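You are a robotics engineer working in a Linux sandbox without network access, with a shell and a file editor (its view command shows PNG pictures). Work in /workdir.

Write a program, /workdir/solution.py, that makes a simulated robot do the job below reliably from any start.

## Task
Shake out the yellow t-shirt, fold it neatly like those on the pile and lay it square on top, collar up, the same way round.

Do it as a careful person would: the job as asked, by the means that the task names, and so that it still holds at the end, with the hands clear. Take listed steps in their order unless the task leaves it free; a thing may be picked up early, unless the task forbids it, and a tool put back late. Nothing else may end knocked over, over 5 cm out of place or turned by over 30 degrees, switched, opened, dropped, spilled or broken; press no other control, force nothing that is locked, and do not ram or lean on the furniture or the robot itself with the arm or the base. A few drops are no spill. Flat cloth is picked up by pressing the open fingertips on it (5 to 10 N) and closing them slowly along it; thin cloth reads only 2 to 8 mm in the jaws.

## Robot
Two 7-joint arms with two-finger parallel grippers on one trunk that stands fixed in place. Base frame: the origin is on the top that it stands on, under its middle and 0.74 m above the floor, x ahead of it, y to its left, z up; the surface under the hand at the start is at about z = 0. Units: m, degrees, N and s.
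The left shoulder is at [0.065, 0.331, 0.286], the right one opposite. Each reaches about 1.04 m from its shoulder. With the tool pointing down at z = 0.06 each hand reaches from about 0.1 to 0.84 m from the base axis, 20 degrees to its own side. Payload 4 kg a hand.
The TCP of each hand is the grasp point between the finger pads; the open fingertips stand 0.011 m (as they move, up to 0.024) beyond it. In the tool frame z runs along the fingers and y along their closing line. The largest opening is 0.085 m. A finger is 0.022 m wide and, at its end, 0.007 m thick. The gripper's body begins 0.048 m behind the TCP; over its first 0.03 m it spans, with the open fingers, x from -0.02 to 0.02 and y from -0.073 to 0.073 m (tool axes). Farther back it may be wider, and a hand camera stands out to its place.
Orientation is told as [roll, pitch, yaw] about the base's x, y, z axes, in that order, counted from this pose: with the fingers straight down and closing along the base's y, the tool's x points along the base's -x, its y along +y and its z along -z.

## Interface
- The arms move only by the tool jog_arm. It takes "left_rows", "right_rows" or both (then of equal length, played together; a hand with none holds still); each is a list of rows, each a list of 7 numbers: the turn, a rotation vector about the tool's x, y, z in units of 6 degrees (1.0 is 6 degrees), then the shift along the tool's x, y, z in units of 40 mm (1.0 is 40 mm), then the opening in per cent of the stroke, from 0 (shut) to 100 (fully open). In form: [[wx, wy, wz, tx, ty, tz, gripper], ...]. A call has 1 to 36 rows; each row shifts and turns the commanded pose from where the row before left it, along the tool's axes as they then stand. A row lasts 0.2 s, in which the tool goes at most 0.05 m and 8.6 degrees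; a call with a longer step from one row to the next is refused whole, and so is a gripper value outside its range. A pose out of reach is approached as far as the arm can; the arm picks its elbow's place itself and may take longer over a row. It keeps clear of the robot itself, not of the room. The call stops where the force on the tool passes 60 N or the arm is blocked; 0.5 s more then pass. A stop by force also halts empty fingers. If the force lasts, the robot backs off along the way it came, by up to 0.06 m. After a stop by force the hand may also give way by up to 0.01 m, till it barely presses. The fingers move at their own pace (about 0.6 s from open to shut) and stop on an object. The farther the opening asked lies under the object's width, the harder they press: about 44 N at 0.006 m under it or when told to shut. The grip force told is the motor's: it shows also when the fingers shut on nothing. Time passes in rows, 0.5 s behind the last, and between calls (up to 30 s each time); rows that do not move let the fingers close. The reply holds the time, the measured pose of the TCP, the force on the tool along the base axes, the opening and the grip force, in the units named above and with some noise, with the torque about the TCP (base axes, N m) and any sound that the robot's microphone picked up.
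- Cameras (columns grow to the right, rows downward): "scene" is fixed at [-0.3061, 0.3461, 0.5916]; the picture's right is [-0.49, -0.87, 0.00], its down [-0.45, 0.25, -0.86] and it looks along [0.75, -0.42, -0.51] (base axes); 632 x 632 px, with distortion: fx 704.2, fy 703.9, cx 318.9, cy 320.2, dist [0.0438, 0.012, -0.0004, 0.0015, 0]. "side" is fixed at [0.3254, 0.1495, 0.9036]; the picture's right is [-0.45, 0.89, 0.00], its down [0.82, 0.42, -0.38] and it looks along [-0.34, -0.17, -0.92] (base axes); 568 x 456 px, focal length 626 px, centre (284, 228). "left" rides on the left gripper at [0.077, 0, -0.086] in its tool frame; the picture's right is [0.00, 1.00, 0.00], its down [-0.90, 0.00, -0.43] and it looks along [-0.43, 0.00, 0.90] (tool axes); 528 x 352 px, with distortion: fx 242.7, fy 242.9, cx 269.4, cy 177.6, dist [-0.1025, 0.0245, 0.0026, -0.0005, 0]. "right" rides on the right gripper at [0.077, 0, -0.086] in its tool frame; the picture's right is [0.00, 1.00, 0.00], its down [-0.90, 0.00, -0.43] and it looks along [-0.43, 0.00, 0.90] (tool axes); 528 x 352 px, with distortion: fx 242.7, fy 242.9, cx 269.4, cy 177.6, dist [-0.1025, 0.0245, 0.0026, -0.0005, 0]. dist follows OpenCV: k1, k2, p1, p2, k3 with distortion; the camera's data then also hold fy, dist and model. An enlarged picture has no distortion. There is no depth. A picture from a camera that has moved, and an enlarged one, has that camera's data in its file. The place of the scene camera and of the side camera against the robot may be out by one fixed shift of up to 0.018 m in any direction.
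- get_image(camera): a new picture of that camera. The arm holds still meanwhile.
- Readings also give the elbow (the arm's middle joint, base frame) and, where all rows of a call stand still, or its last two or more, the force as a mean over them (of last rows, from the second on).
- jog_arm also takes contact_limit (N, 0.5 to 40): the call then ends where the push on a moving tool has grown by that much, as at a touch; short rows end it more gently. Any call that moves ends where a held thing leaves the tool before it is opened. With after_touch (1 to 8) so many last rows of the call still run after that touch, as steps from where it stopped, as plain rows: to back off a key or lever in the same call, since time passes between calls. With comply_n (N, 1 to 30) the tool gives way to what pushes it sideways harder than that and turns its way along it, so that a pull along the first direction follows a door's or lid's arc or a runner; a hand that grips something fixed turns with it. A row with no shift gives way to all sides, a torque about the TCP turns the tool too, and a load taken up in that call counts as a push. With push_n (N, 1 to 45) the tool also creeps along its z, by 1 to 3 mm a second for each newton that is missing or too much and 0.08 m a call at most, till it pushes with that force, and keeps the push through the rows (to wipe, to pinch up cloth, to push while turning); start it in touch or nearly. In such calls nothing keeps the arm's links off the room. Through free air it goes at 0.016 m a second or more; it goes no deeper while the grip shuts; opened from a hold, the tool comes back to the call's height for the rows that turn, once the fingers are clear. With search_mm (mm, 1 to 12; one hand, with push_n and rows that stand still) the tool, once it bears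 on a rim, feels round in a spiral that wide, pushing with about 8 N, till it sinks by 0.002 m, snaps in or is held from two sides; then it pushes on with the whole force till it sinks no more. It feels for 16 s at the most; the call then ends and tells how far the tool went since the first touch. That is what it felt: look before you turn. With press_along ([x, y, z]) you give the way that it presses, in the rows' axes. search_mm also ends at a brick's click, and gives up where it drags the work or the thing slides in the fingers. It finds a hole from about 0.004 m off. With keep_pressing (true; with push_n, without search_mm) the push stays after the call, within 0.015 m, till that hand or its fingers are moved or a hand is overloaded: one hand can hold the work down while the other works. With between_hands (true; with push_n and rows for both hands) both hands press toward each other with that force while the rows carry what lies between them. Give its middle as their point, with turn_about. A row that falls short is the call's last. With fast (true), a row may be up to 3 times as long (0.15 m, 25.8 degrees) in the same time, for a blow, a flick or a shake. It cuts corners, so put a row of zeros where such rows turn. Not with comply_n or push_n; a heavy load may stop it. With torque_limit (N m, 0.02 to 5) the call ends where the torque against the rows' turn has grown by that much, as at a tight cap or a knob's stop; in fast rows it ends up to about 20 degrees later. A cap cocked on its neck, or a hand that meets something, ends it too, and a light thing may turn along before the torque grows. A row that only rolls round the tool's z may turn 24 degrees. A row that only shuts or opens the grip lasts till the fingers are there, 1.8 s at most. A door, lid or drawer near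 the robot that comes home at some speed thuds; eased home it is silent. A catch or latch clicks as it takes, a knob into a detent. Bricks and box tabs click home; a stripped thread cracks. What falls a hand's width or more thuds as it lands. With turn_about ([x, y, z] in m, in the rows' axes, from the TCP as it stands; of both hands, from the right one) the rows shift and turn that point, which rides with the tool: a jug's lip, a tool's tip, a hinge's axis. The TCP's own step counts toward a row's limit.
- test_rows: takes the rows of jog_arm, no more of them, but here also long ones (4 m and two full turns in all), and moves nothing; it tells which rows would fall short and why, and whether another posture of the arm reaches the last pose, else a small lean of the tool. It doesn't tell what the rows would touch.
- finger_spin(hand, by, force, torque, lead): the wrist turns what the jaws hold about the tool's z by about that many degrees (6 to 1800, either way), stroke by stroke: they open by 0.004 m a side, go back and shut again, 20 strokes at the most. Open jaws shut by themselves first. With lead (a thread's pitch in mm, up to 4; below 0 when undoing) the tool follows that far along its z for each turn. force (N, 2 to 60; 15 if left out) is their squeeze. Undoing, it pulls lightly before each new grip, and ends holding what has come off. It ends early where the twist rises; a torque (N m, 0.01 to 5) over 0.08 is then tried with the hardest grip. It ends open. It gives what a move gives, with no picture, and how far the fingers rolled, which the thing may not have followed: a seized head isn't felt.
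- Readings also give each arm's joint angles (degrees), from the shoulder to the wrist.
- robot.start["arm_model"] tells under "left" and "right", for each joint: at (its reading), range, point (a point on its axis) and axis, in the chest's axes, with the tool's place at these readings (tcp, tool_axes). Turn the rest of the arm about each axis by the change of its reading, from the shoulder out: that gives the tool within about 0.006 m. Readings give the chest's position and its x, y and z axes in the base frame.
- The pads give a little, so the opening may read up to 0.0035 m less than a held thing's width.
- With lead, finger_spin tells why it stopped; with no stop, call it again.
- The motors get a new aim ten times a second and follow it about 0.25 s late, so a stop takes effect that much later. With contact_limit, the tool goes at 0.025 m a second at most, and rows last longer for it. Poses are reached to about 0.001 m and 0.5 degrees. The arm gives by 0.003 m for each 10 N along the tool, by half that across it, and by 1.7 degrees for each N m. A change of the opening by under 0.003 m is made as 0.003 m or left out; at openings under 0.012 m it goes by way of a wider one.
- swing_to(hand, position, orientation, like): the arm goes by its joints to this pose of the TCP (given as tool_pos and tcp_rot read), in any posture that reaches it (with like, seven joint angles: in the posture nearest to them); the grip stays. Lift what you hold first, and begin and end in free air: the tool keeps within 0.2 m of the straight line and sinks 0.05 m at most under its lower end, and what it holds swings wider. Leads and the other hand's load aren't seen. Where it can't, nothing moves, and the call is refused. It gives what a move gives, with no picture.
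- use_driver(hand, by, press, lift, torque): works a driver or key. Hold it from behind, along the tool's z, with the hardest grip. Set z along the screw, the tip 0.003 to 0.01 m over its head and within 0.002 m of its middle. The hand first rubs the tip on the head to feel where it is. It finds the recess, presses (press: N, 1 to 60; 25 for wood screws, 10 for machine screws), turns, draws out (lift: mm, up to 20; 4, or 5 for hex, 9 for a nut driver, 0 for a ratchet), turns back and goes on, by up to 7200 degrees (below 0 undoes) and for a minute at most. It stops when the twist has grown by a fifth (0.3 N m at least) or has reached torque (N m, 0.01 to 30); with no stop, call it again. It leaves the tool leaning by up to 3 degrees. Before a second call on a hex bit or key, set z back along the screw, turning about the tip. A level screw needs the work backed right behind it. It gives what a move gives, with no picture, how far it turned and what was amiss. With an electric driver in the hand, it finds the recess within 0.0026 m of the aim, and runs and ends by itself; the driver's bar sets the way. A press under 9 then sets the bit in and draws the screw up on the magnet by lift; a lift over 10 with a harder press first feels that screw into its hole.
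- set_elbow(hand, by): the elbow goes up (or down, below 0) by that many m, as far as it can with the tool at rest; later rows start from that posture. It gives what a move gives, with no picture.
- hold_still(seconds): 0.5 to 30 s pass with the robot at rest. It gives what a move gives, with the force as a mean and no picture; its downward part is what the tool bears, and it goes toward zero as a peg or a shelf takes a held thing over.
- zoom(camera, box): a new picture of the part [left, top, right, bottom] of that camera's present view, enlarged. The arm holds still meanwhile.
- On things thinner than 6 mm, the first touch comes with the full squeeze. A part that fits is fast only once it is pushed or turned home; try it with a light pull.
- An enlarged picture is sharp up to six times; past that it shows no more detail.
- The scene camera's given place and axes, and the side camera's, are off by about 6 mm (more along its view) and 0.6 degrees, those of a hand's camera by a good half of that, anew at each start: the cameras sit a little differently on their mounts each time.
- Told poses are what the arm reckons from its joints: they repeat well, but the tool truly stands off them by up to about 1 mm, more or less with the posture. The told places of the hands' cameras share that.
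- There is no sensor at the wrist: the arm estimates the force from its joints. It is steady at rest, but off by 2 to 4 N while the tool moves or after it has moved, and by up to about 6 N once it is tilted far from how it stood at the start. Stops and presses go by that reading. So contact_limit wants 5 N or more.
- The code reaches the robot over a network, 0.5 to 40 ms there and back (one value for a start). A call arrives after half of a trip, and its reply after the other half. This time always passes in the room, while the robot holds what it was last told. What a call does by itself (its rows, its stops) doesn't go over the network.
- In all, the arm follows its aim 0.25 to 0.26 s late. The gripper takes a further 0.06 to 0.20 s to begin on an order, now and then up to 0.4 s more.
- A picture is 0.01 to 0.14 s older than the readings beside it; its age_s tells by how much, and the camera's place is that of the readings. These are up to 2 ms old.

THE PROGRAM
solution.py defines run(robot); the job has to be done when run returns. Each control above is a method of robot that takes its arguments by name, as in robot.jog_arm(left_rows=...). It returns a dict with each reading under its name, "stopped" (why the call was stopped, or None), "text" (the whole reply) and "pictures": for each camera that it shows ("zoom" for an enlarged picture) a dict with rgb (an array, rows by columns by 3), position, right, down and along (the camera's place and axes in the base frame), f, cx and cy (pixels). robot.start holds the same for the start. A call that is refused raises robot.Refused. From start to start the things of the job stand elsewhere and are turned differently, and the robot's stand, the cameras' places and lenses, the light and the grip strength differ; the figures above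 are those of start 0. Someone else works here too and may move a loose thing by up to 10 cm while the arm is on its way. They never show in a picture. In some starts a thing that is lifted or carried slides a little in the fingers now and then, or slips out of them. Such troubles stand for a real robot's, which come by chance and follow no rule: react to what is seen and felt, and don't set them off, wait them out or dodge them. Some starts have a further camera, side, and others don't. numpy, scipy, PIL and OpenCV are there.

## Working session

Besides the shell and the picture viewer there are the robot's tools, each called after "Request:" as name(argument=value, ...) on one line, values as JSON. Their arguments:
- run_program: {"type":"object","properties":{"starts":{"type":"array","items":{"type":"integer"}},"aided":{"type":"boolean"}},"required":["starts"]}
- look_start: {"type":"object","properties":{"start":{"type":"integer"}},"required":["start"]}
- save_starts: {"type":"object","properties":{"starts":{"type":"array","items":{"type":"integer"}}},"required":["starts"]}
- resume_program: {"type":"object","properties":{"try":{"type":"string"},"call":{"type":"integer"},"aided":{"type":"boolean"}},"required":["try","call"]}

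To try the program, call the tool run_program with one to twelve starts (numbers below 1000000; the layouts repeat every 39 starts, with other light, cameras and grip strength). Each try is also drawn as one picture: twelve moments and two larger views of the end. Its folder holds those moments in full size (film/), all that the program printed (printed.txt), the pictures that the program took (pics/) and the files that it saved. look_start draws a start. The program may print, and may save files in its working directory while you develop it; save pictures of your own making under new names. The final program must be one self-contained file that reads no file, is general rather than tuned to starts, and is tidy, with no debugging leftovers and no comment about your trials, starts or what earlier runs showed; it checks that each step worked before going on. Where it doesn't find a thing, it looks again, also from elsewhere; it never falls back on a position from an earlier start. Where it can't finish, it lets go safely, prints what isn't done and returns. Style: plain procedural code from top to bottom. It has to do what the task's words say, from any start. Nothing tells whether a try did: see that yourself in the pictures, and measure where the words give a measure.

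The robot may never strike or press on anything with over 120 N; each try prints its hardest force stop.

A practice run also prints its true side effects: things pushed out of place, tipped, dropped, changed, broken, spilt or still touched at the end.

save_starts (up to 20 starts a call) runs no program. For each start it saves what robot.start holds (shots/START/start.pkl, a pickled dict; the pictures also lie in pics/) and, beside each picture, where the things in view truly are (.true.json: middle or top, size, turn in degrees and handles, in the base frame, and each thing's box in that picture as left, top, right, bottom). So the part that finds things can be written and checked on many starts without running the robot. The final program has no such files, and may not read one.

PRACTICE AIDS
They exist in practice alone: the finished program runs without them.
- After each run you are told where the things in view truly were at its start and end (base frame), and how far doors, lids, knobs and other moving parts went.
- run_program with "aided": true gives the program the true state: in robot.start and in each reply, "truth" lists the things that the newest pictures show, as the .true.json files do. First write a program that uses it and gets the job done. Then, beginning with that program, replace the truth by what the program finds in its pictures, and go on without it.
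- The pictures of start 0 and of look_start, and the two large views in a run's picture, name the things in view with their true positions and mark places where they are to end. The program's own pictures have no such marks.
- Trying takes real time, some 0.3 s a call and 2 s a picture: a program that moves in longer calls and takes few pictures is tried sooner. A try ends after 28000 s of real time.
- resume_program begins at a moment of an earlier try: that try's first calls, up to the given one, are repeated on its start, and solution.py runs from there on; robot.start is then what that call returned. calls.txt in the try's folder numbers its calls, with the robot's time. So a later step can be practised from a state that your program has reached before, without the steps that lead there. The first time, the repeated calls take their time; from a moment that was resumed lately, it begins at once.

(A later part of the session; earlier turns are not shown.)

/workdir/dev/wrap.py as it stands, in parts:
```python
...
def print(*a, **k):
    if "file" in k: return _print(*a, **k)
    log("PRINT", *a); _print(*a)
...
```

```bash
cd /workdir; cat dev/t7.py; echo ------; cat dev/load.py; echo ------; cat dev/t5.py; echo ------; cat dev/mock.py | head -120; ls dev v | head -120
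```

```text
exec(open('/workdir/dev/t3.py').read().split("if __name__")[0])
LAY.update({22:(0.297,-0.42,0),9:(-0.16,-0.5,-45),23:(0.97,0.047,90),30:(0.82,0.047,90)})
ims=[]
for s in (0,12,23,3,9,27):
    true_room(LAY[s]); pts=grid([0.2,0,0],1.0,0.004); im=np.zeros(pts.shape[:2]+(3,),np.uint8); im[read_map('wall',pts)<0]=(120,100,70); im[read_map('free',pts)>0]=(90,110,140); im[beyond_box(state['pile']['frame'],state['pile']['size'],pts)<0]=(200,60,60)
    px=lambda p:tuple(int(v) for v in (p-pts[0,0])/0.004)
    for f in FOOT.values():
        for r in (0.25,0.72,0.85): cv2.circle(im,px(f),int(r/0.004),(255,255,255) if r<0.8 else (140,140,140),1)
    P=state['pile']['frame']; cv2.line(im,px(P[:2]),px(P[:2]+0.11*unit(P[2])),(255,255,0),2)
    im=upright(im); cv2.putText(im,str(s),(5,25),0,0.8,(255,255,255),2); ims.append(im)
cv2.imwrite('v/a.png',np.vstack([np.hstack(ims[:3]),np.hstack(ims[3:])])[...,::-1])
------
import glob,pickle,time,json,sys
sys.path.insert(0,'/workdir/dev'); import kin
for _f in sorted(glob.glob('/workdir/src/*.py')): exec(compile(open(_f).read(),_f,'exec'))
np.set_printoptions(precision=3,suppress=True,linewidth=200)
def survey_pics(s):
    d=pickle.load(open(f'/workdir/shots/{s}/start.pkl','rb')); state.update(model=d['arm_model'],reply=dict(d),opening={'left':100,'right':100})
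    pics=[with_open_view(d['pictures'][h],h) for h in HANDS]
    shots=pickle.load(open(f'/workdir/runs/007_start{s}/shots.pkl','rb'))
    for i,(h,r) in enumerate(shots):
        sg=1 if d[h+'_joint angles'][6]>0 else -1; j7=(120*sg,0,-120*sg)[i%3]
        q2,q4,q6,_=posture(0.277,0.426,0.)
        state['reply'][h+'_joint angles']=[40.6,q2,0,q4,0,q6,j7]
        pics.append(with_open_view(r['pictures'][h],h))
    return pics
def upright(im): return np.ascontiguousarray(im.transpose(1,0,2)[::-1,::-1])
------
exec(open('/workdir/dev/t3.py').read().split("if __name__")[0])
LAY.update({22:(0.297,-0.42,0),8:(0.297,-0.32,0),24:(0.347,-0.42,0),9:(-0.16,-0.5,-45),23:(0.97,0.047,90),30:(0.87,0.047,90)})
SHAPE=np.array([[0,.17],[.27,.17],[.28,.22],[.365,.265],[.43,.16],[.475,.05],[.475,-.05],[.43,-.16],[.365,-.265],[.28,-.22],[.27,-.17],[0,-.17]])
state['holds']=[]; ims=[]; state['dice']=np.random.default_rng(0); ROOM_LIMIT=9
for s,P in LAY.items():
    if len(sys.argv)>1 and str(s) not in sys.argv[1:]: continue
    true_room(P); state['pile']['size']=np.array([0.232,0.208]); t=time.time(); frames,cost=flat_places(); t1=time.time()-t
    im,px=canvas(); way=frames[:,2]%360//30
    print(s,P,'%.0f s'%t1,'by way',[round(float(cost[way==w].min()),1) if (way==w).any() else None for w in range(12)])
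    first=frames[cost.argmin()]; other=np.abs(wrapped(frames[:,2]-first[2]))>100
    for f,col in ((first,(255,255,0)),(frames[np.argmin(cost+99*~other)],(0,255,255))):
        grips=[(placed(f,[[BITE,sd]])[0],f[2]) for sd in (0.15,-0.15)]
        out=[pose_costs(easiest([laying(f[None],*grips[::o],o,0.3,LENGTH-BITE,EDGE_SLOPE) for o in (1,-1)])[1]).max()]
        half=0.1
        for (a,b),lay in [(side_fold([[0.022, sd * HALF_WIDTH], SLEEVE_END * [1, sd]], sd),0.014) for sd in (1,-1)]+[(hem_fold(0,-half,half),0.022)]:
            out.append(pose_costs(easiest(share_out(folding(f[None],a,b,lay)))[1]).max())
        g=np.r_[placed(f,[[0.225+PARCEL_BITE,0]])[0],f[2]]
        pc=pose_costs(easiest(sum(map(share_out,carrying(g[None],0.24)),[]))[1])
        print('   ',f,'cramped %.3f'%cramped(placed(f,SHAPE)).max(),'lay/folds',np.round(out,2),'carry',pc.round(2))
        cv2.polylines(im,[px(placed(f,SHAPE))],True,col,1)
    im=upright(im); cv2.putText(im,str(s),(5,25),0,0.8,(255,255,255),2); ims.append(cv2.resize(im,(320,320),interpolation=cv2.INTER_AREA))
while len(ims)%6: ims.append(ims[0]*0)
cv2.imwrite('v/t5_%s.png'%sys.argv[1],np.vstack([np.hstack(ims[i:i+6]) for i in range(0,len(ims),6)])[:,:,::-1])
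------
# kinematic mock with a crude renderer and scripted cloth: catches crashes and reach errors without the simulator
import sys,os,pickle,json,time,numpy as np,cv2
sys.path.insert(0,'/workdir/dev'); import kin
from scipy.spatial.transform import Rotation as Rot
PILES={3:(-0.16,-0.23,-45),9:(-0.16,-0.5,-45),27:(-0.28,-0.04,-90),23:(0.97,0.047,90),30:(0.87,0.047,90),28:(0.613,-0.335,45)}
SHAPE=np.array([[0,.17],[.27,.17],[.28,.22],[.365,.265],[.43,.16],[.468,.05],[.468,-.05],[.43,-.16],[.365,-.265],[.28,-.22],[.27,-.17],[0,-.17]])
class Robot:
    class Refused(Exception): pass
    def __init__(s,st,g):
        s.G=g; s.start=pickle.load(open(f'/workdir/shots/{st}/start.pkl','rb')); s.M=s.start['arm_model']; s.t=0; s.awake=0
        T={t['name']:t for c in ('left','right','scene') for t in json.load(open(f'/workdir/shots/{st}/pics/000_{c}.true.json'))['things']}
        r=T.get('folded red t-shirt'); s.P=np.array(PILES.get(st) or (*r['centre'][:2],r['yaw']+90),float)
        c=np.array(T['yellow t-shirt']['centre'][:2]); s.poly=c+0.1*g['unit'](np.arange(0,360,30)); s.own=np.tile(c,(4,1)); s.neck=c; s.z=0.02
        s.q={h:np.array(s.start[h+'_joint angles']) for h in s.M}; s.g={h:0.085 for h in s.M}
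        s.c={h:kin.fk(s.M[h],s.q[h])[:2] for h in s.M}; s.rays={}; s.cam={h:s.start['pictures'][h] for h in s.M}
        s.start=dict(s.rep(),arm_model=s.M,pictures={h:s.render(h) for h in s.M})
    def render(s,h):
        G=s.G; p=dict(s.cam[h]); c,R=s.c[h]; a=np.arctan2(.43,.9); C=np.array([[0,1,0],[-np.cos(a),0,-np.sin(a)],[-np.sin(a),0,np.cos(a)]])@R.T
        p.update(position=c+R@[0.077,0,-0.086],right=C[0],down=C[1],along=C[2])
        if h not in s.rays:
            uv=np.float32(np.indices((352,528))[::-1].reshape(2,-1).T); K=np.array([[p['f'],0,p['cx']],[0,p['fy'],p['cy']],[0,0,1]])
            s.rays[h]=np.c_[cv2.undistortPoints(uv[:,None],K,np.array(p['dist']))[:,0],np.ones(len(uv))]
        d=s.rays[h]@C; d[:,2]=np.minimum(d[:,2],-1e-3)
        hit=lambda z:p['position'][:2]+d[:,:2]*((z-p['position'][2])/d[:,2])[:,None]
        L=G['local'](s.P,hit(0)); im=np.tile(np.uint8([110,65,35]),(len(d),1)); im[L[:,0]>0.4]=(150,130,105)
        im[(L[:,0]<0.386)&(L[:,0]>-0.44)&(L[:,1]<0.99)&(L[:,1]>-0.31)]=(80,100,125)
        L=G['local'](s.P,hit(0.055)); m=(np.abs(L[:,0])<0.114)&(np.abs(L[:,1])<0.102); im[m]=(150,60,50); im[m&(np.abs(np.hypot(L[:,0]-0.105,L[:,1])-0.055)<0.003)]=(135,54,45)
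        M=cv2.fillPoly(np.zeros((1300,1300),np.uint8),[np.int32((s.poly+1.3)/0.002)],1); k=np.clip((hit(s.z)+1.3)/0.002,0,1299).astype(int); im[M[k[:,1],k[:,0]]>0]=(190,135,35)
        p['rgb']=im.reshape(352,528,3); return p
    def truth(s): return [dict(name='yellow t-shirt',own_corners=np.c_[s.own,np.zeros(4)].round(3).tolist(),neck=[*s.neck.round(3),0],lies_open=0,top_z=0)]
    def rep(s):
        r={'t':round(s.t,1),'text':'','stopped':None,'chest position':[0,0,0.2858],'truth':s.truth()}
        for h in s.M:
            p,R,pts,_=kin.fk(s.M[h],s.q[h]); r[h+'_tool_pos']=p.tolist(); r[h+'_tcp_rot']=Rot.from_matrix(R@kin.R0).as_euler('xyz',degrees=True).tolist()
            r[h+'_joint angles']=s.q[h].tolist(); r[h+'_grip_width']=max(s.g[h],0.007); r[h+'_elbow']=pts[3].tolist(); r[h+'_wrist_force']=0; r[h+'_grip_force']=0
        return r
    def jog_arm(s,left_rows=None,right_rows=None,fast=False,**kw):
        R_={h:r for h,r in (('left',left_rows),('right',right_rows)) if r is not None}; n=len(next(iter(R_.values()))); assert 1<=n<=36 and all(len(r)==n for r in R_.values()); stop=None; said=set()
        if 'contact_limit' in kw: n=1; stop='touch'; R_={h:[[*((0.3 if len(R_)==2 else 1)*np.array(r[0][:6])),r[0][6]]] for h,r in R_.items()}
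        for i in range(n):
            for h,rows in R_.items():
                p,R=s.c[h]; w=np.array(rows[i]); k=3 if fast else 1
                assert np.linalg.norm(w[:3])*6<=8.6*k and np.linalg.norm(w[3:6])*0.04<=0.05*k and 0<=w[6]<=100,w
                p=p+R@w[3:6]*0.04; R=R@Rot.from_rotvec(w[:3]*6,degrees=True).as_matrix(); q=s.q[h].copy(); q[[2,4]]*=0.85
                s.q[h],e=kin.ik(s.M[h],q,p,R); s.g[h]=w[6]*0.00085; s.c[h]=(p,R)
                if e>0.004 and h not in said: print('MOCK short',s.t,h,p.round(2),s.q[h].round()); said.add(h)
            G=s.G; A={}
            for h in s.M:
                p,R,pts,_=kin.fk(s.M[h],s.q[h]); A[h]=np.vstack([np.linspace(pts[1],pts[3],5),np.linspace(pts[3],pts[5],4),np.linspace(pts[5],p-0.08*R[:,2],4),p+R@[0.07,0,-0.086],p+R@[0.06,0,-0.17]])
                wall=0.40-G['local'](s.P,A[h][3:,:2])[:,0].max()-0.045; post=G['gap_to_line'](A[h],np.array([-0.035,0,0.1]),np.array([-0.15,0,0.85])).min()-0.07
                if min(wall,post)<0.015 and 'w' not in said: print('MOCK wall/post',s.t,h,round(wall,3),round(post,3),p.round(2)); said.add('w')
            gap=np.linalg.norm(A['left'][:,None]-A['right'],axis=-1).min()-0.095
            if gap<-0.02 and 'a' not in said: print('MOCK arms',s.t,round(gap,3),s.c['left'][0].round(2),s.c['right'][0].round(2),np.unravel_index(np.linalg.norm(A['left'][:,None]-A['right'],axis=-1).argmin(),(15,15)),s.q['left'].round(),s.q['right'].round()); said.add('a')
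        if 'push_n' in kw:
            for h in R_:
                p,R=s.c[h]; p=p-[0,0,0.009]; s.c[h]=(p,R); s.q[h]=kin.ik(s.M[h],s.q[h],p,R)[0]
        s.t+=0.5+0.2*n
        if min(s.g.values())==0: s.awake+=0.5+0.2*n
        return dict(s.rep(),stopped=stop)
    def swing_to(s,hand,position,orientation,like):
        R=Rot.from_euler('xyz',orientation,degrees=True).as_matrix()@kin.R0
        s.q[hand],e=kin.ik(s.M[hand],like,np.array(position),R); s.c[hand]=(np.array(position),R); s.t+=5
        if e>0.004 or np.abs(s.q[hand]-like).max()>15: 0 and print('MOCK swing',hand,position,e,s.q[hand].round(),np.round(like))
        return s.rep()
    def get_image(s,camera): return {'pictures':{camera:s.render(camera if camera in s.M else 'left')},'truth':s.truth()}
    def zoom(s,camera,box): p=s.render(camera); return {'pictures':{'zoom':p}}
    def hold_still(s,seconds): return s.rep()
    def set_elbow(s,hand,by): print('MOCK elbow',s.t,hand); return s.rep()
def script(g,R):
    placed,st=g['placed'],g['state']; rel=g['release']; S={'n':0,'hem':None,'front':False}
    def release(hands,onward,*a,**k):
        import inspect; names=[f.function for f in inspect.stack()]; P=np.array([g['where'](h)[:2] for h in hands]); fr=np.r_[P.mean(0),g['bearing'](-np.array(onward))]; R.z=0.004
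        if 'lay_in_line' in names:
            R.poly=placed(fr,[[-.02,0],[.2,.06],[.48,0],[.2,-.06]]); S['hem']=None
        elif 'lay_by_tips' in names:
            S['tips']=S.get('tips',0)+1
            if S['tips']==1: R.poly=placed(fr,[[-.01,.27],[.1,.12],[.3,-.2],[.2,-.2],[-.01,-.27]]); S['hem']=None
            else: R.poly=placed(fr,[[-.03,.25],[.1,.17],[.36,.17],[.36,-.17],[.1,-.17],[-.03,-.25]]); S['hem']=(placed(fr,[[.36,-.17],[.36,.17]]),np.r_[placed(fr,[[.36,0]])[0],fr[2]+180])
        elif 'lay_by_hem' in names:
            S['f']=fr=np.r_[placed(fr,[[-0.03,0]])[0],fr[2]]; R.poly=placed(fr,SHAPE); S['hem']=(placed(fr,[[0,.17],[0,-.17]]),fr); S['n']=0
        elif 'fold_over' in names:
            L=g['local'](S['f'],R.poly); S['n']+=1; mid=g['local'](S['f'],P.mean(0)+np.array(onward)*-9)
            if S['n']<3: L[:,1]=np.minimum(L[:,1],.103) if mid[1]>0 else np.maximum(L[:,1],-.103)
            else: L[:,0]=np.maximum(L[:,0],.22)
            R.poly=placed(S['f'],L)
        else:
            R.poly=placed(fr,[[-.03,.1],[.21,.1],[.21,-.1],[-.03,-.1]]); R.z=0.075; S['front']=True; print('placed',len(hands),'hands',g['local'](R.P,R.poly).round(3).tolist())
        rel(hands,onward,*a,**k)
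    g['release']=release; g['find_hem']=lambda v:S['hem']; g['chest_print']=lambda v:placed(R.P,[[-0.06,0]])[0] if S['front'] else None
if __name__=='__main__':
  src=open('/workdir/solution.py').read()
  for st in map(int,sys.argv[1:]):
    os.makedirs(f'/tmp/mock_start{st}',exist_ok=True); os.chdir(f'/tmp/mock_start{st}'); t=time.time(); print('== start',st)
    g={}; exec(compile(src,'/workdir/solution.py','exec'),g); R=Robot(st,g); script(g,R); g['run'](R); print('sim time',round(R.t),'holding',round(R.awake),'real',round(time.time()-t))
dev:
b1.py
b2.py
b3.py
b4.py
b5.py
base.py
c1.py
counter.txt
e1.py
e2.py
e3.py
e4.py
e5.py
e6.py
e7.py
ed.py
ends.py
fitik.py
geo.py
h1.py
h2.py
h3.py
h4.py
h5.py
judge.py
kin.py
load.py
mock.py
mont.py
o1.py
o10.py
o11.py
o2.py
o3.py
o4.py
o5.py
o6.py
o7.py
o8.py
o9.py
s1.py
s2.py
sheet.py
sol_survey.py
t1.py
t10.py
t11.py
t12.py
t2.py
t3.py
t4.py
t5.py
t6.py
t7.py
t8.py
t9.py
variants.txt
views.py
why.py
wrap.py

v:
a.png
b.png
c.png
d.png
m_scene0.png
m_scene1.png
o1.png
t5_0.png
t5_17.png
t5_18.png
t5_4.png
t5_7.png
```

```bash
cd /workdir; python3 dev/t7.py; cat dev/t3.py | head -30; cat dev/b5.py
```

```text
# planner on true layouts
exec(open('/workdir/dev/load.py').read())
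LAY={0:(0.472,-0.264,45),2:(0.297,-0.37,0),4:(0.347,-0.27,0),19:(0.297,-0.27,0),5:(0.613,-0.405,45),7:(0.542,-0.335,45),12:(0.436,-0.158,45),16:(0.613,-0.335,45),17:(0.542,-0.405,45),18:(0.72,0.047,90),3:(-0.16,-0.23,-45),27:(-0.28,-0.04,-90)}
def true_room(P):
    P=np.array(P,float); L=local(P,ROOM)
    state['edge']=np.minimum.reduce([0.386-L[...,0],L[...,0]+0.44,0.99-L[...,1],L[...,1]+0.31]); state['wall']=0.386-L[...,0]
    state["free"] = np.min([state["edge"]] + [length(ROOM - foot) - 0.05 for foot in FOOT.values()]+ [gap_to_line(ROOM, np.array([0.0, 0.0]), np.array([-0.1, 0.0])) - 0.05], 0)
    state['pile']=dict(frame=P,size=np.array([0.228,0.205]),height=0.054)
SHAPE=np.array([[0,.17],[.25,.17],[.24,.21],[.32,.26],[.39,.16],[.43,.06],[.43,-.06],[.39,-.16],[.32,-.26],[.24,-.21],[.25,-.17],[0,-.17]])
def canvas():
    pts=grid([0.3,0,0],0.65,0.003); im=np.zeros(pts.shape[:2]+(3,),np.uint8); im[read_map('free',pts)>0]=(90,110,140); im[beyond_box(state['pile']['frame'],state['pile']['size'],pts)<0]=(200,60,60)
    return im,lambda p:np.int32((p-pts[0,0])/0.003)
if __name__=='__main__':
  ims=[]
  for s,P in LAY.items():
    true_room(P); t=time.time(); frames,cost=flat_places(); t1=time.time()-t
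    im,px=canvas(); out=[]
    for side,col in ((1,(255,255,0)),(-1,(0,255,0))):
        ac=across_of(unit(frames[:,2]+90*side))
        w=laying(frames,[(np.array([0.35,0.15]),0.),(np.array([0.35,-0.15]),0.)],ac,0.3,0.41)
        w={h:p[:,3:] for h,p in w.items()}
        c,n,paths=easiest([w],cost); out.append((round(c,3),round(cost[n],3),frames[n]))
        cv2.polylines(im,[px(placed(frames[n],SHAPE))],True,col,1)
    print(s,len(frames),'best fold cost',cost[0].round(3),frames[0],out,round(t1,1),round(time.time()-t,1))
    im=upright(im); cv2.putText(im,str(s),(5,25),0,0.8,(255,255,255),2); ims.append(im)
  cv2.imwrite('v/a.png',np.vstack([np.hstack(ims[i:i+4]) for i in (0,4,8)])[:,:,::-1])
V = dict(pkl="013_start4/view06.pkl"); V.update(eval(open("/workdir/dev/variants.txt").read()))
def report():
    state["robot"].get_image(camera="scene")
    t, r = tee(), DEV["truth"]["folded red t-shirt"]; P = np.r_[r["centre"][:2], r["yaw"] + 90]
    print("corners", local(P, np.array(t["corners"])[:, :2]).round(3).tolist(), "own", local(P, np.array(t["own_corners"])[:, :2]).round(3).tolist(),
          "neck", local(P, np.array(t["neck"][:2])).round(3), t["neck"][2], "top", t["top_z"], "open", t["lies_open"])
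def dev_run(robot):
    state.update(robot=robot, reply=robot.start, dice=np.random.default_rng(0))
    view = restore("/workdir/runs/" + V["pkl"]); DEV["limit"] = 2000
    globals().update(V.get("set", {}))
    fold_and_stack(view, fit_shape(view, state["laid"], FLAT)[0])
    try: check_stack()
    except Trouble as e: print(e)
    report()
```

View /workdir/v/a.png

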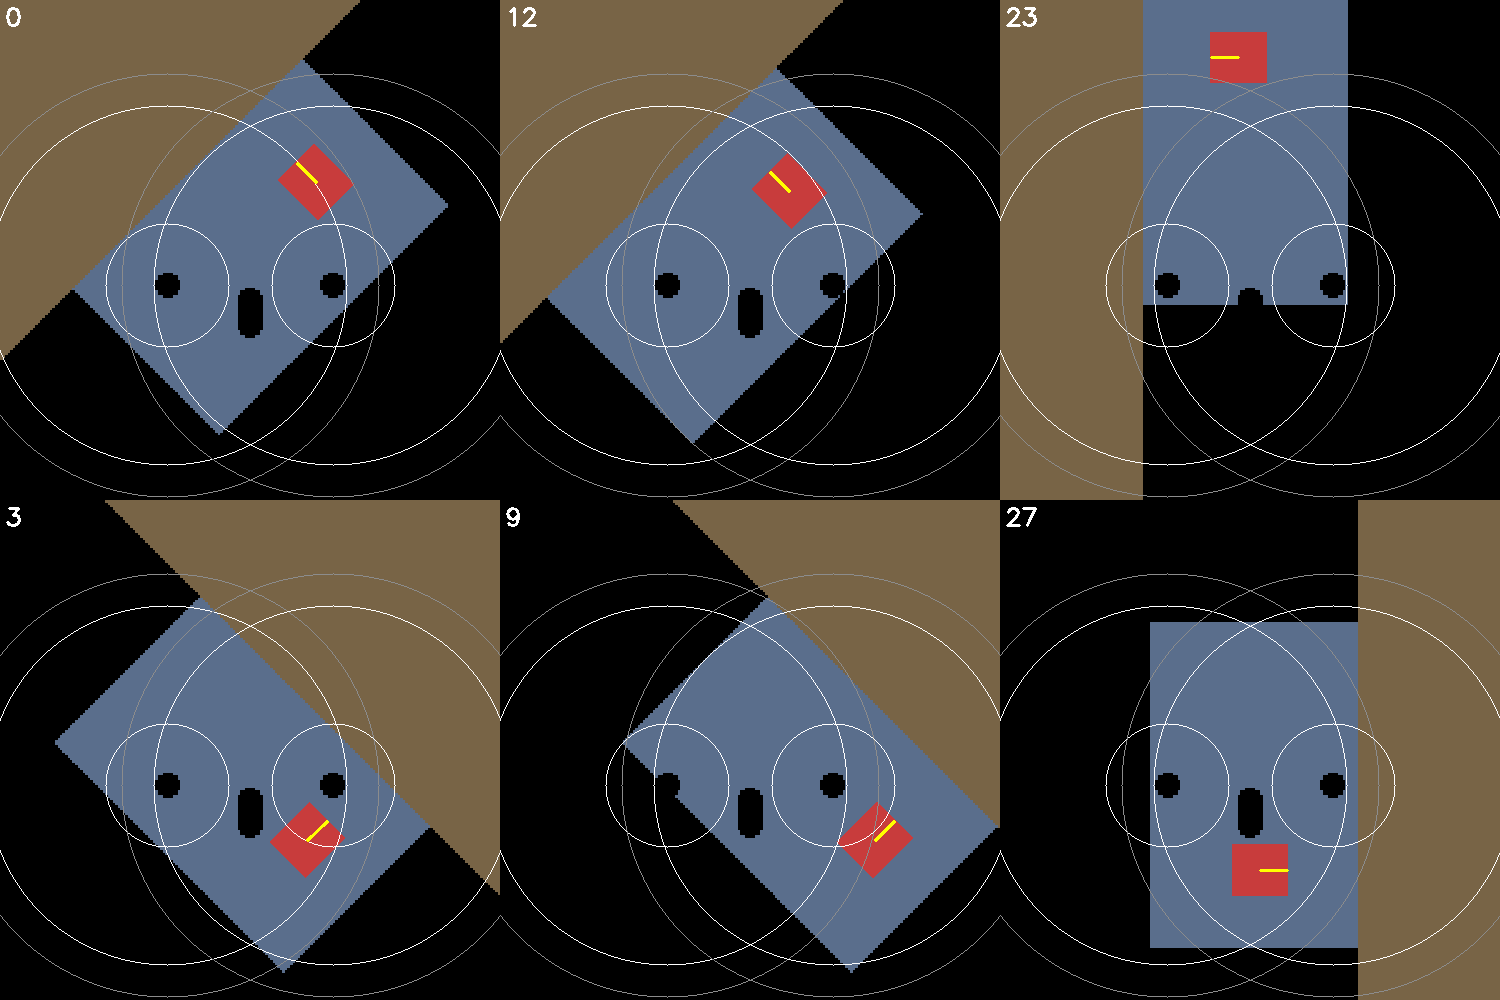

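```bash
cd /workdir; ls runs | sed 's/_start.*//' | uniq -c | tr '\n' ' '; ls runs/021*; ls runs/021*/film runs/021*/pics | head -60; cat runs/021*/log.txt | cut -c1-220; python3 -c "
import json
for t in json.load(open('shots/4/pics/000_scene.true.json'))['things']: print({k:v for k,v in t.items() if k!='box'})"
```

```text
      1 002       1 004       3 005       8 006      12 007       1 008       1 009       1 010      12 011      12 012      12 013       6 014      12 015       1 016       1 017       1 018       1 019       1 020       1 021       1 022      12 023 calls.txt
film
film.png
log.txt
pics
printed.txt
solution.py
view01.pkl
runs/021_start4/film:
00_272s.png
01_272s.png
02_286s.png
03_286s.png
04_286s.png
05_295s.png
06_295s.png
07_311s.png
08_311s.png
09_311s.png
10_315s.png
11_315s.png

runs/021_start4/pics:
144_left.json
144_left.png
151_left.json
151_left.png
152_scene.json
152_scene.png
156_left.json
156_left.png
157_scene.json
157_scene.png
160_left.json
160_left.png
167_right.json
167_right.png
  272    0 #0 parcel [   0.299    0.034 -118.009] [0.235 0.213]
  272    0 #0 sides [-0.115 -0.103  0.109  0.105] size [0.224 0.208]
  272    0 #0 plan [0.01 0.   0.   0.   0.   0.   0.   0.   0.   0.   0.   0.   0.   0.  ]
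  277    3 #2 swing right
  280   15 #3 closed l[  0.332   0.091   0.003 152.356] F[1.4, 1.6, 11.4] w7.3/15 e0.01
  280   15 #3 pinched l[  0.332   0.091   0.003 152.356] F[1.4, 1.6, 11.4] w7.3/15 e0.01
  284   33 #5 swing left
  286   48 #8 SHOTS ('left', 'scene')
  286   48 #8 PRINT hanging own [[-0.078, 0.05, -0.23], [0.005, -0.037, -0.205], [-0.02, 0.012, -0.133], [0.081, 0.086, -0.243]] neck [-0.044 -0.027] -0.201 top 0.028 [0.0064, 0.0425]
  290   74 #9 release l[ 0.265 -0.274  0.081 90.3  ] F[1.7, 0.6, -1.7] w6.4/12 e0.02
  295   88 #12 VIEW 1 None 1 area 0.037 ([[0.418, -0.22], [0.458, -0.329], [0.387, -0.249], [0.475, -0.201]], [0.457, -0.286, 0.064], 0.25, 0.12)
  295   88 #13 SHOTS ('scene',)
  295   88 #13 sides [-0.097 -0.099  0.123  0.075] size [0.22  0.174]
  295   88 #13 PRINT 0 {'bite': 0.05, 'slope': 10, 'opening': 85, 'drop': 0.02, 'sweep': 0.0, 'grips': 0.08, 'spread': 0.003, 'drag': 0.02, 'short': -0.02, 'tilt': 0.0, 'pat': False, 'over': 0.05, 'pkl': '013_start4/view
corners [[-0.097, -0.103], [0.119, -0.078], [0.119, 0.109], [-0.089, 0.049]] own [[0.071, 0.05], [0.111, -0.059], [0.04, 0.021], [0.128, 0.069]] neck [ 0.11  -0.016] 0.064 top 0.12 open 0.25 sides [-0.097 -0.099  0.123  
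  299   91 #15 swing left
  304   94 #18 swing left
  311   98 #19 swing right
  315  101 #21 swing right
  315  101 #22 TRUTH {'name': 'yellow t-shirt', 'centre': [0.364, -0.272, 0.08], 'corners': [[0.25, -0.373, 0.092], [0.466, -0.348, 0.082], [0.466, -0.161, 0.042], [0.258, -0.221, 0.08]], 'top_z': 0.12, 'own_corners': [[
  315  101 #22 END
{'name': 'yellow t-shirt', 'centre': [0.378, 0.223, 0.03], 'corners': [[0.332, 0.127, 0.013], [0.471, 0.15, 0.006], [0.412, 0.317, 0.009], [0.323, 0.344, 0.015]], 'top_z': 0.088, 'own_corners': [[0.312, 0.269, 0.002], [0.357, 0.2, 0.005], [0.337, 0.147, 0.001], [0.356, 0.326, 0.001]], 'lies_open': 0.17, 'neck': [0.462, 0.166, 0.009]}
{'name': 'folded red t-shirt', 'centre': [0.347, -0.27, 0.052], 'size': [0.215, 0.244, 0.021], 'yaw': -90.0, 'tilt': 0, 'foot_top_z': [0.041, 0.062]}
{'name': 'folded cream t-shirt', 'centre': [0.358, -0.271, 0.031], 'size': [0.215, 0.244, 0.021], 'yaw': -89.0, 'tilt': 0, 'foot_top_z': [0.019, 0.043]}
{'name': 'folded green t-shirt', 'centre': [0.35, -0.268, 0.01], 'size': [0.215, 0.244, 0.021], 'yaw': -91.0, 'tilt': 0, 'foot_top_z': [-0.002, 0.022]}
```

```bash
cd /workdir; python3 -c "
from PIL import Image
import glob
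fs=['runs/021_start4/pics/151_left.png','runs/021_start4/pics/152_scene.png','runs/021_start4/film/03_286s.png','runs/021_start4/pics/156_left.png','runs/021_start4/pics/157_scene.png','runs/021_start4/film/06_295s.png']
W=Image.new('RGB',(1680,1000))
for i,f in enumerate(fs):
    im=Image.open(f).convert('RGB'); im.thumbnail((560,560)); W.paste(im,(560*(i%3),500*(i//3)))
W.save('v/a.png')"
```

```text
(no output)
```

View /workdir/v/a.png

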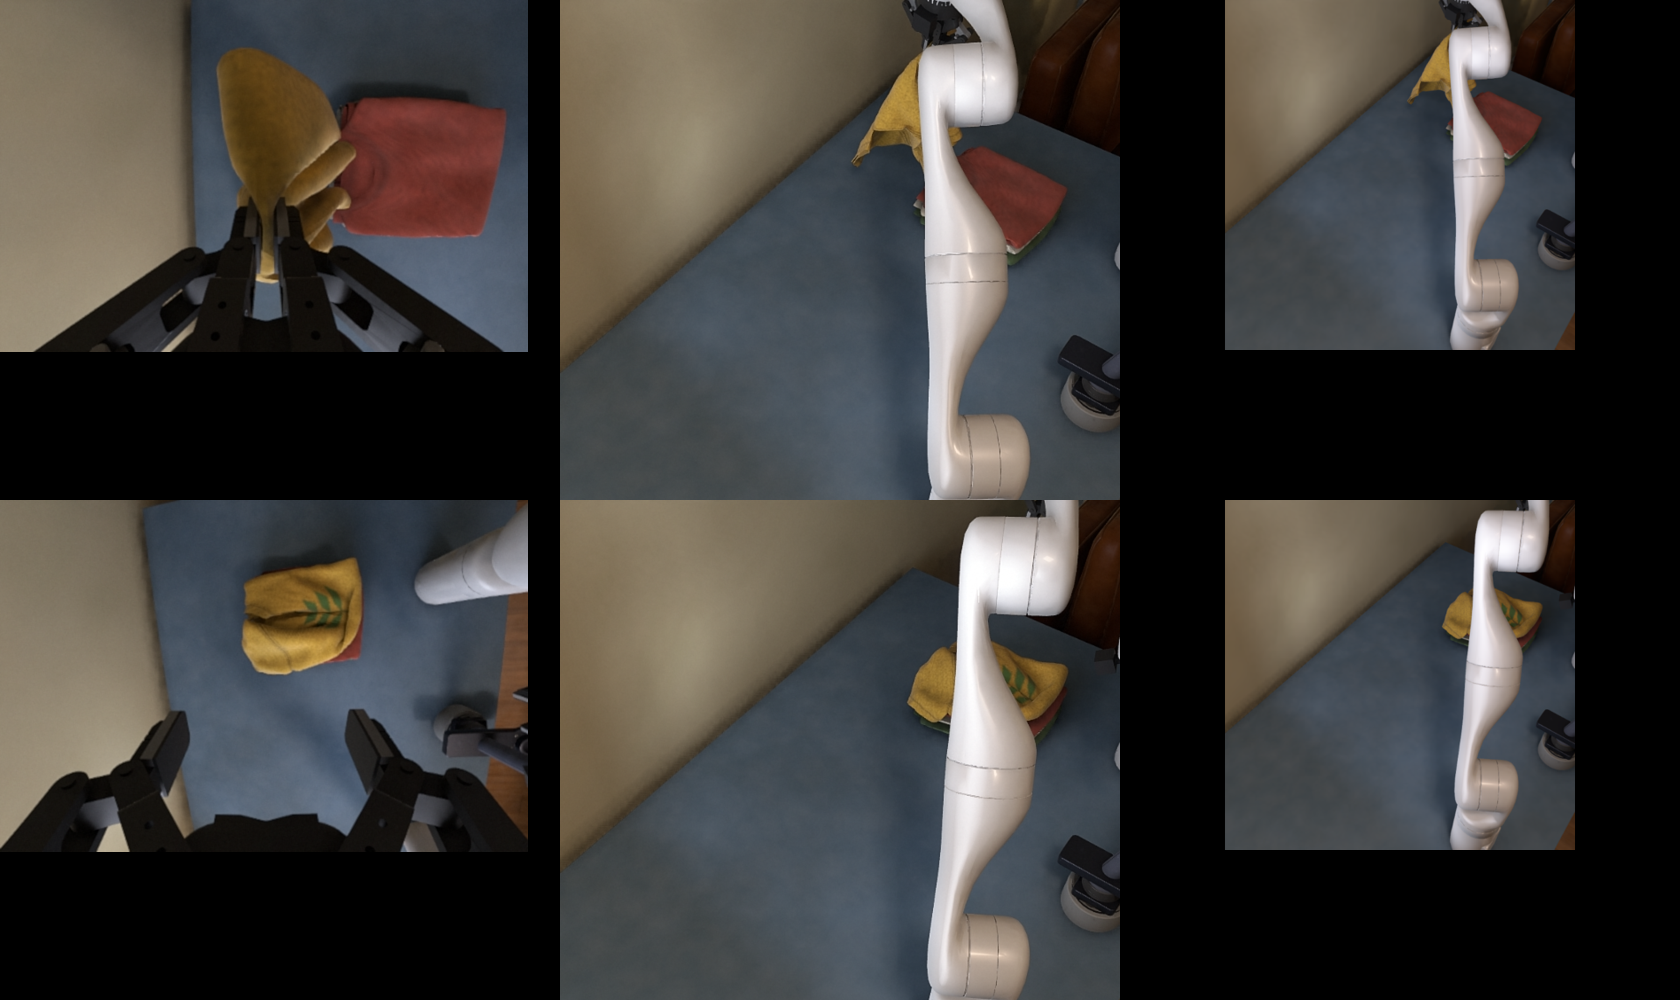

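```bash
cd /workdir; cat dev/b4.py; cat dev/variants.txt; cat dev/judge.py; cat dev/ends.py; tail -3 runs/013_start4/calls.txt; grep -n "VIEW" runs/013_start4/log.txt | cut -c1-200
```

```text
VARS = eval(open("/workdir/dev/variants.txt").read())
N = int(open("/workdir/dev/counter.txt").read()); open("/workdir/dev/counter.txt", "w").write(str(N + 1))
V = dict(bite=0.035, slope=10.0, opening=70, drop=0.02, sweep=0.0, grips=0.08, spread=0.003, drag=0.02, short=0.0, tilt=0.0, pat=False, over=0.05, pkl="013_start4/view09.pkl", one=False); V.update(VARS[N])
def shots(*cams):
    for c in cams: state["robot"].get_image(camera=c)
    log("SHOTS", cams)
def carrying(frames, hang, parcel):
    pile, arc = state["pile"], np.radians([70, 50, 30, 0])
    top = pile["height"] + RIM; free = hang + 0.035; radius = free - V["over"]
    ahead = np.r_[0.12 + 0.05, 0.12 + 0.04, 0.12 - radius * np.cos(arc), parcel / 2 - hang + V["short"], parcel / 2 - hang + V["short"] - V["sweep"]]
    heights = np.r_[0, 0.08, hang, [top + free + 0.025] * 4, top + radius, top + np.maximum(radius * np.sin(arc), V["drop"] + 0.01), [top + V["drop"]] * 2]
    lift, lay = placed(frames, [[0, 0], [0.02, 0], [hang * 0.7, 0]]), placed(pile["frame"], np.c_[ahead, 0 * ahead])
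    share, aloft = np.r_[0, 0, 0, 0.25, 0.5, 0.75, np.ones(8)], np.r_[0, 0.5, np.ones(12)]
    between = lift[:, -1:] + share[3:6, None] * (lay[0] - lift[:, -1:])
    middles, ways = np.concatenate([lift, between, np.broadcast_to(lay, (len(frames), 8, 2))], 1), []
    for more in (0, 360, -360):
        jaws = frames[:, 2:] + share * (wrapped(pile["frame"][2] - frames[:, 2:] - 180) + more)
        halves = (V["grips"] + V["spread"] * aloft[:, None]) * unit(jaws + 90)
        if V["one"]: ways.append([poses(middles, heights, jaws, 0.0, V["slope"] * (1 - aloft))]); continue
        ways.append(leaning_apart([poses(middles + side * halves, heights, jaws, 0.0, V["slope"] * (1 - aloft) - V["tilt"] * np.r_[np.zeros(10), 0.3, 0.7, 1, 1]) for side in (1, -1)]))
    return ways
def stack(view, frame):
    (near, right), (far, left) = sides_of(view, frame)
    grips = np.r_[placed(frame, [[near + V["bite"], (left + right) / 2]])[0], frame[2]]
    paths = within_reach(easiest(sum(map(share_out, carrying(grips[None], far - near - V["bite"], far - near)), []))[1])
    pinch(paths, V["opening"], 0.003, -unit(frame[2]))
    move({hand: path[1:7] for hand, path in paths.items()}, pace=0.035)
    H = list(paths); shots("left", "scene"); t = tee(); mid = np.mean([where(h)[:2] for h in H], 0); F = np.r_[mid, state["pile"]["frame"][2]]
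    print("hanging own", np.c_[local(F, np.array(t["own_corners"])[:, :2]), np.array(t["own_corners"])[:, 2] - where(H[0])[2]].round(3).tolist(), "neck", local(F, np.array(t["neck"][:2])).round(3), round(t["neck"][2] - where(H[0])[2], 3), "top", round(t["top_z"] - where(H[0])[2], 3), [state["reply"][h + "_grip_width"] for h in HANDS])
    check_hold(H)
    state["expected"] = ROOM[length(ROOM - state["pile"]["frame"][:2]) < 0.17]
    move({hand: path[7:-1] for hand, path in paths.items()}, pace=0.025)
    release(H, -(V["sweep"] + 0.002) * unit(state["pile"]["frame"][2]))
def report():
    view = look_at_shirt(state["expected"], state["pile"]["height"] + 0.02); shots("scene")
    t, r = tee(), DEV["truth"]["folded red t-shirt"]; P = np.r_[r["centre"][:2], r["yaw"] + 90]
    print(N, V, "\ncorners", local(P, np.array(t["corners"])[:, :2]).round(3).tolist(), "own", local(P, np.array(t["own_corners"])[:, :2]).round(3).tolist(),
          "neck", local(P, np.array(t["neck"][:2])).round(3), t["neck"][2], "top", t["top_z"], "open", t["lies_open"], "sides", sides_of(view, P).ravel().round(3))
def close_ups():
    P = state["pile"]["frame"]; R = state["robot"]
    if 0: travel({"left": polar_poses("left", 40., 0.35, 0.4, 0., 100.), "right": polar_poses("right", -110., 0.35, 0.4, 0., 100.)}, 0.25)
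    if 0: pic = R.get_image(camera="scene")["pictures"]["scene"]; c, r, _ = project(pic, np.r_[P[:2], 0.07])
    if 0: R.zoom(camera="scene", box=[max(0, int(c - 120)), max(0, int(r - 100)), min(pic["rgb"].shape[1], int(c + 120)), min(pic["rgb"].shape[0], int(r + 100))])
    for hand, at, z in (("left", [0.17, 0.17], 0.14), ("right", [0.1, -0.19], 0.14)):
        p = placed(P, [at])[0]; yaw = bearing(P[:2] - p)
        best = None
        for more in (-360, 0, 360):
            pose = np.r_[p, z, 0, 0, yaw + 180 + more, 100.]
            if abs(twist_of(hand, pose)) <= 180: best = pose
        best[3:5] = 50 * unit(yaw)
        try:
            go_to({hand: best[None]}, 0.25); R.get_image(camera=hand)
        except Trouble as e: log("no close up", e)
def dev_run(robot):
    state.update(robot=robot, reply=robot.start, dice=np.random.default_rng(0))
    view = restore("/workdir/runs/" + V["pkl"]); DEV["limit"] = 2000
    t = pickle.load(open("/workdir/runs/" + V["pkl"], "rb"))["truth"]["yellow t-shirt"]
    frame, size = box_round(view["outline"], bearing(np.subtract(t["neck"], t["centre"])))
    log("parcel", frame, size)
    stack(view, frame)
    report()
    close_ups()
dict(set=dict(EDGE_SLOPE=-10.0))
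# true bounding corners of the stacked shirt in the true pile frame
import sys,glob,pickle,numpy as np
np.set_printoptions(precision=0,suppress=True,linewidth=200)
for r in sys.argv[1:]:
    fs=sorted(glob.glob(r+'/view*.pkl'))
    if not fs: continue
    d=pickle.load(open(fs[-1],'rb')); t=d['truth'].get('yellow t-shirt'); p=d['truth'].get('folded red t-shirt')
    if not t or t['centre'][2]<0.06: continue
    fr=np.r_[p['centre'][:2],p['yaw']+90] if p else d['pile']['frame']; a=np.radians(fr[2]); M=np.array([[np.cos(a),np.sin(a)],[-np.sin(a),np.cos(a)]])
    L=lambda q:(np.array(q)[...,:2]-fr[:2])@M.T*1000
    c=L(t['corners']); c=c[np.argsort(np.arctan2(c[:,1],c[:,0]))]
    print(r[5:],'corners-err',(c-np.sign(c)*[122,107.5]).ravel(),'centre',L(t['centre']),'neck',L(t['neck']),t['neck'][2],'top',t['top_z'],'my pile',L(d['pile']['frame']),d['pile']['size']*1000)
# final states: python3 dev/ends.py out run_dirs...  (own top view in the true pile frame + the two large views)
import sys,glob,pickle,os
sys.argv, args = sys.argv[:1], sys.argv[1:]
exec(open('/workdir/dev/views.py').read().split('if __name__')[0])
rows=[]
for r in args[1:]:
    fs=sorted(glob.glob(r+'/view*.pkl')); tiles=[]
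    if fs:
        d=load_view(fs[-1]); t=d['truth'].get('folded red t-shirt'); fr=np.r_[t['centre'][:2],t['yaw']+90] if t else d['pile']['frame']
        pl=np.ascontiguousarray(grid([*fr[:2],fr[2]-90],0.17,0.001)[::-1]); im=np.ascontiguousarray(top_view(d['pictures'],pl,0.068)[0])
        im=cv2.convertScaleAbs(im,alpha=190/np.percentile(im.max(-1),95))
        cv2.rectangle(im,(170-107,170-122),(170+107,170+122),(255,255,255),1); cv2.putText(im,r.split('start')[-1],(4,16),0,0.6,(255,255,255),2); tiles.append(im)
    for f in sorted(glob.glob(r+'/film/end*.png')+glob.glob(r+'/film/*large*.png')):
        im=cv2.imread(f)[...,::-1]; tiles.append(cv2.resize(im,(im.shape[1]*340//im.shape[0],340),interpolation=cv2.INTER_AREA))
    rows.append(np.hstack(tiles))
w=max(r.shape[1] for r in rows); n=max(1,1900//w); rows=[np.pad(r,((0,0),(0,w-r.shape[1]),(0,0))) for r in rows]
while len(rows)%n: rows.append(rows[0]*0)
cv2.imwrite(args[0],np.vstack([np.hstack(rows[i:i+n]) for i in range(0,len(rows),n)])[...,::-1])
140 320.3 s jog_arm
141 320.4 s get_image
142 320.5 s get_image
6:   49   47 #22 VIEW 1 None 1 area 0.028 ([[0.312, 0.269], [0.357, 0.2], [0.337, 0.147], [0.356, 0.326]], [0.462, 0.166, 0.009], 0.17, 0.088)
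12:   81  252 #32 VIEW 2 lay_in_line 1 area 0.067 ([[0.443, 0.244], [0.278, 0.058], [0.323, 0.103], [0.543, 0.45]], [0.477, 0.286, 0.003], 0.38, 0.039)
20:  122  495 #45 VIEW 3 lay_by_tips 2 area 0.109 ([[0.398, 0.265], [0.561, 0.0], [0.284, 0.188], [0.582, 0.449]], [0.388, 0.447, 0.002], 0.62, 0.043)
29:  168  787 #63 VIEW 4 lay_by_tips 4 area 0.164 ([[0.578, 0.46], [0.533, 0.114], [0.149, 0.094], [0.249, 0.509]], [0.117, 0.377, 0.002], 0.89, 0.033)
39:  208  983 #80 VIEW 5 lay_by_hem 3 area 0.174 ([[0.32, 0.423], [0.622, 0.248], [0.502, -0.127], [0.14, 0.078]], [0.223, -0.066, 0.002], 0.95, 0.026)
46:  222  996 #88 VIEW 6 again 2 area 0.173 ([[0.32, 0.423], [0.622, 0.248], [0.502, -0.127], [0.14, 0.078]], [0.223, -0.066, 0.002], 0.95, 0.026)
54:  239 1051 #97 VIEW 7 fold_side 2 area 0.130 ([[0.326, 0.424], [0.501, 0.315], [0.237, 0.034], [0.142, 0.079]], [0.224, -0.065, 0.002], 0.73, 0.026)
62:  255 1108 #106 VIEW 8 fold_side 2 area 0.097 ([[0.416, 0.369], [0.5, 0.316], [0.246, 0.025], [0.246, 0.003]], [0.23, -0.067, 0.002], 0.55, 0.032)
70:  272 1187 #113 VIEW 9 fold_hem 1 area 0.047 ([[0.176, -0.037], [0.278, -0.087], [0.248, 0.026], [0.247, 0.004]], [0.235, -0.066, 0.002], 0.29, 0.042)
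86:  320 1431 #141 VIEW 10 stack 1 area 0.051 ([[0.456, -0.199], [0.473, -0.313], [0.311, -0.299], [0.264, -0.164]], [0.339, -0.325, 0.117], 0.31, 0.131)
```

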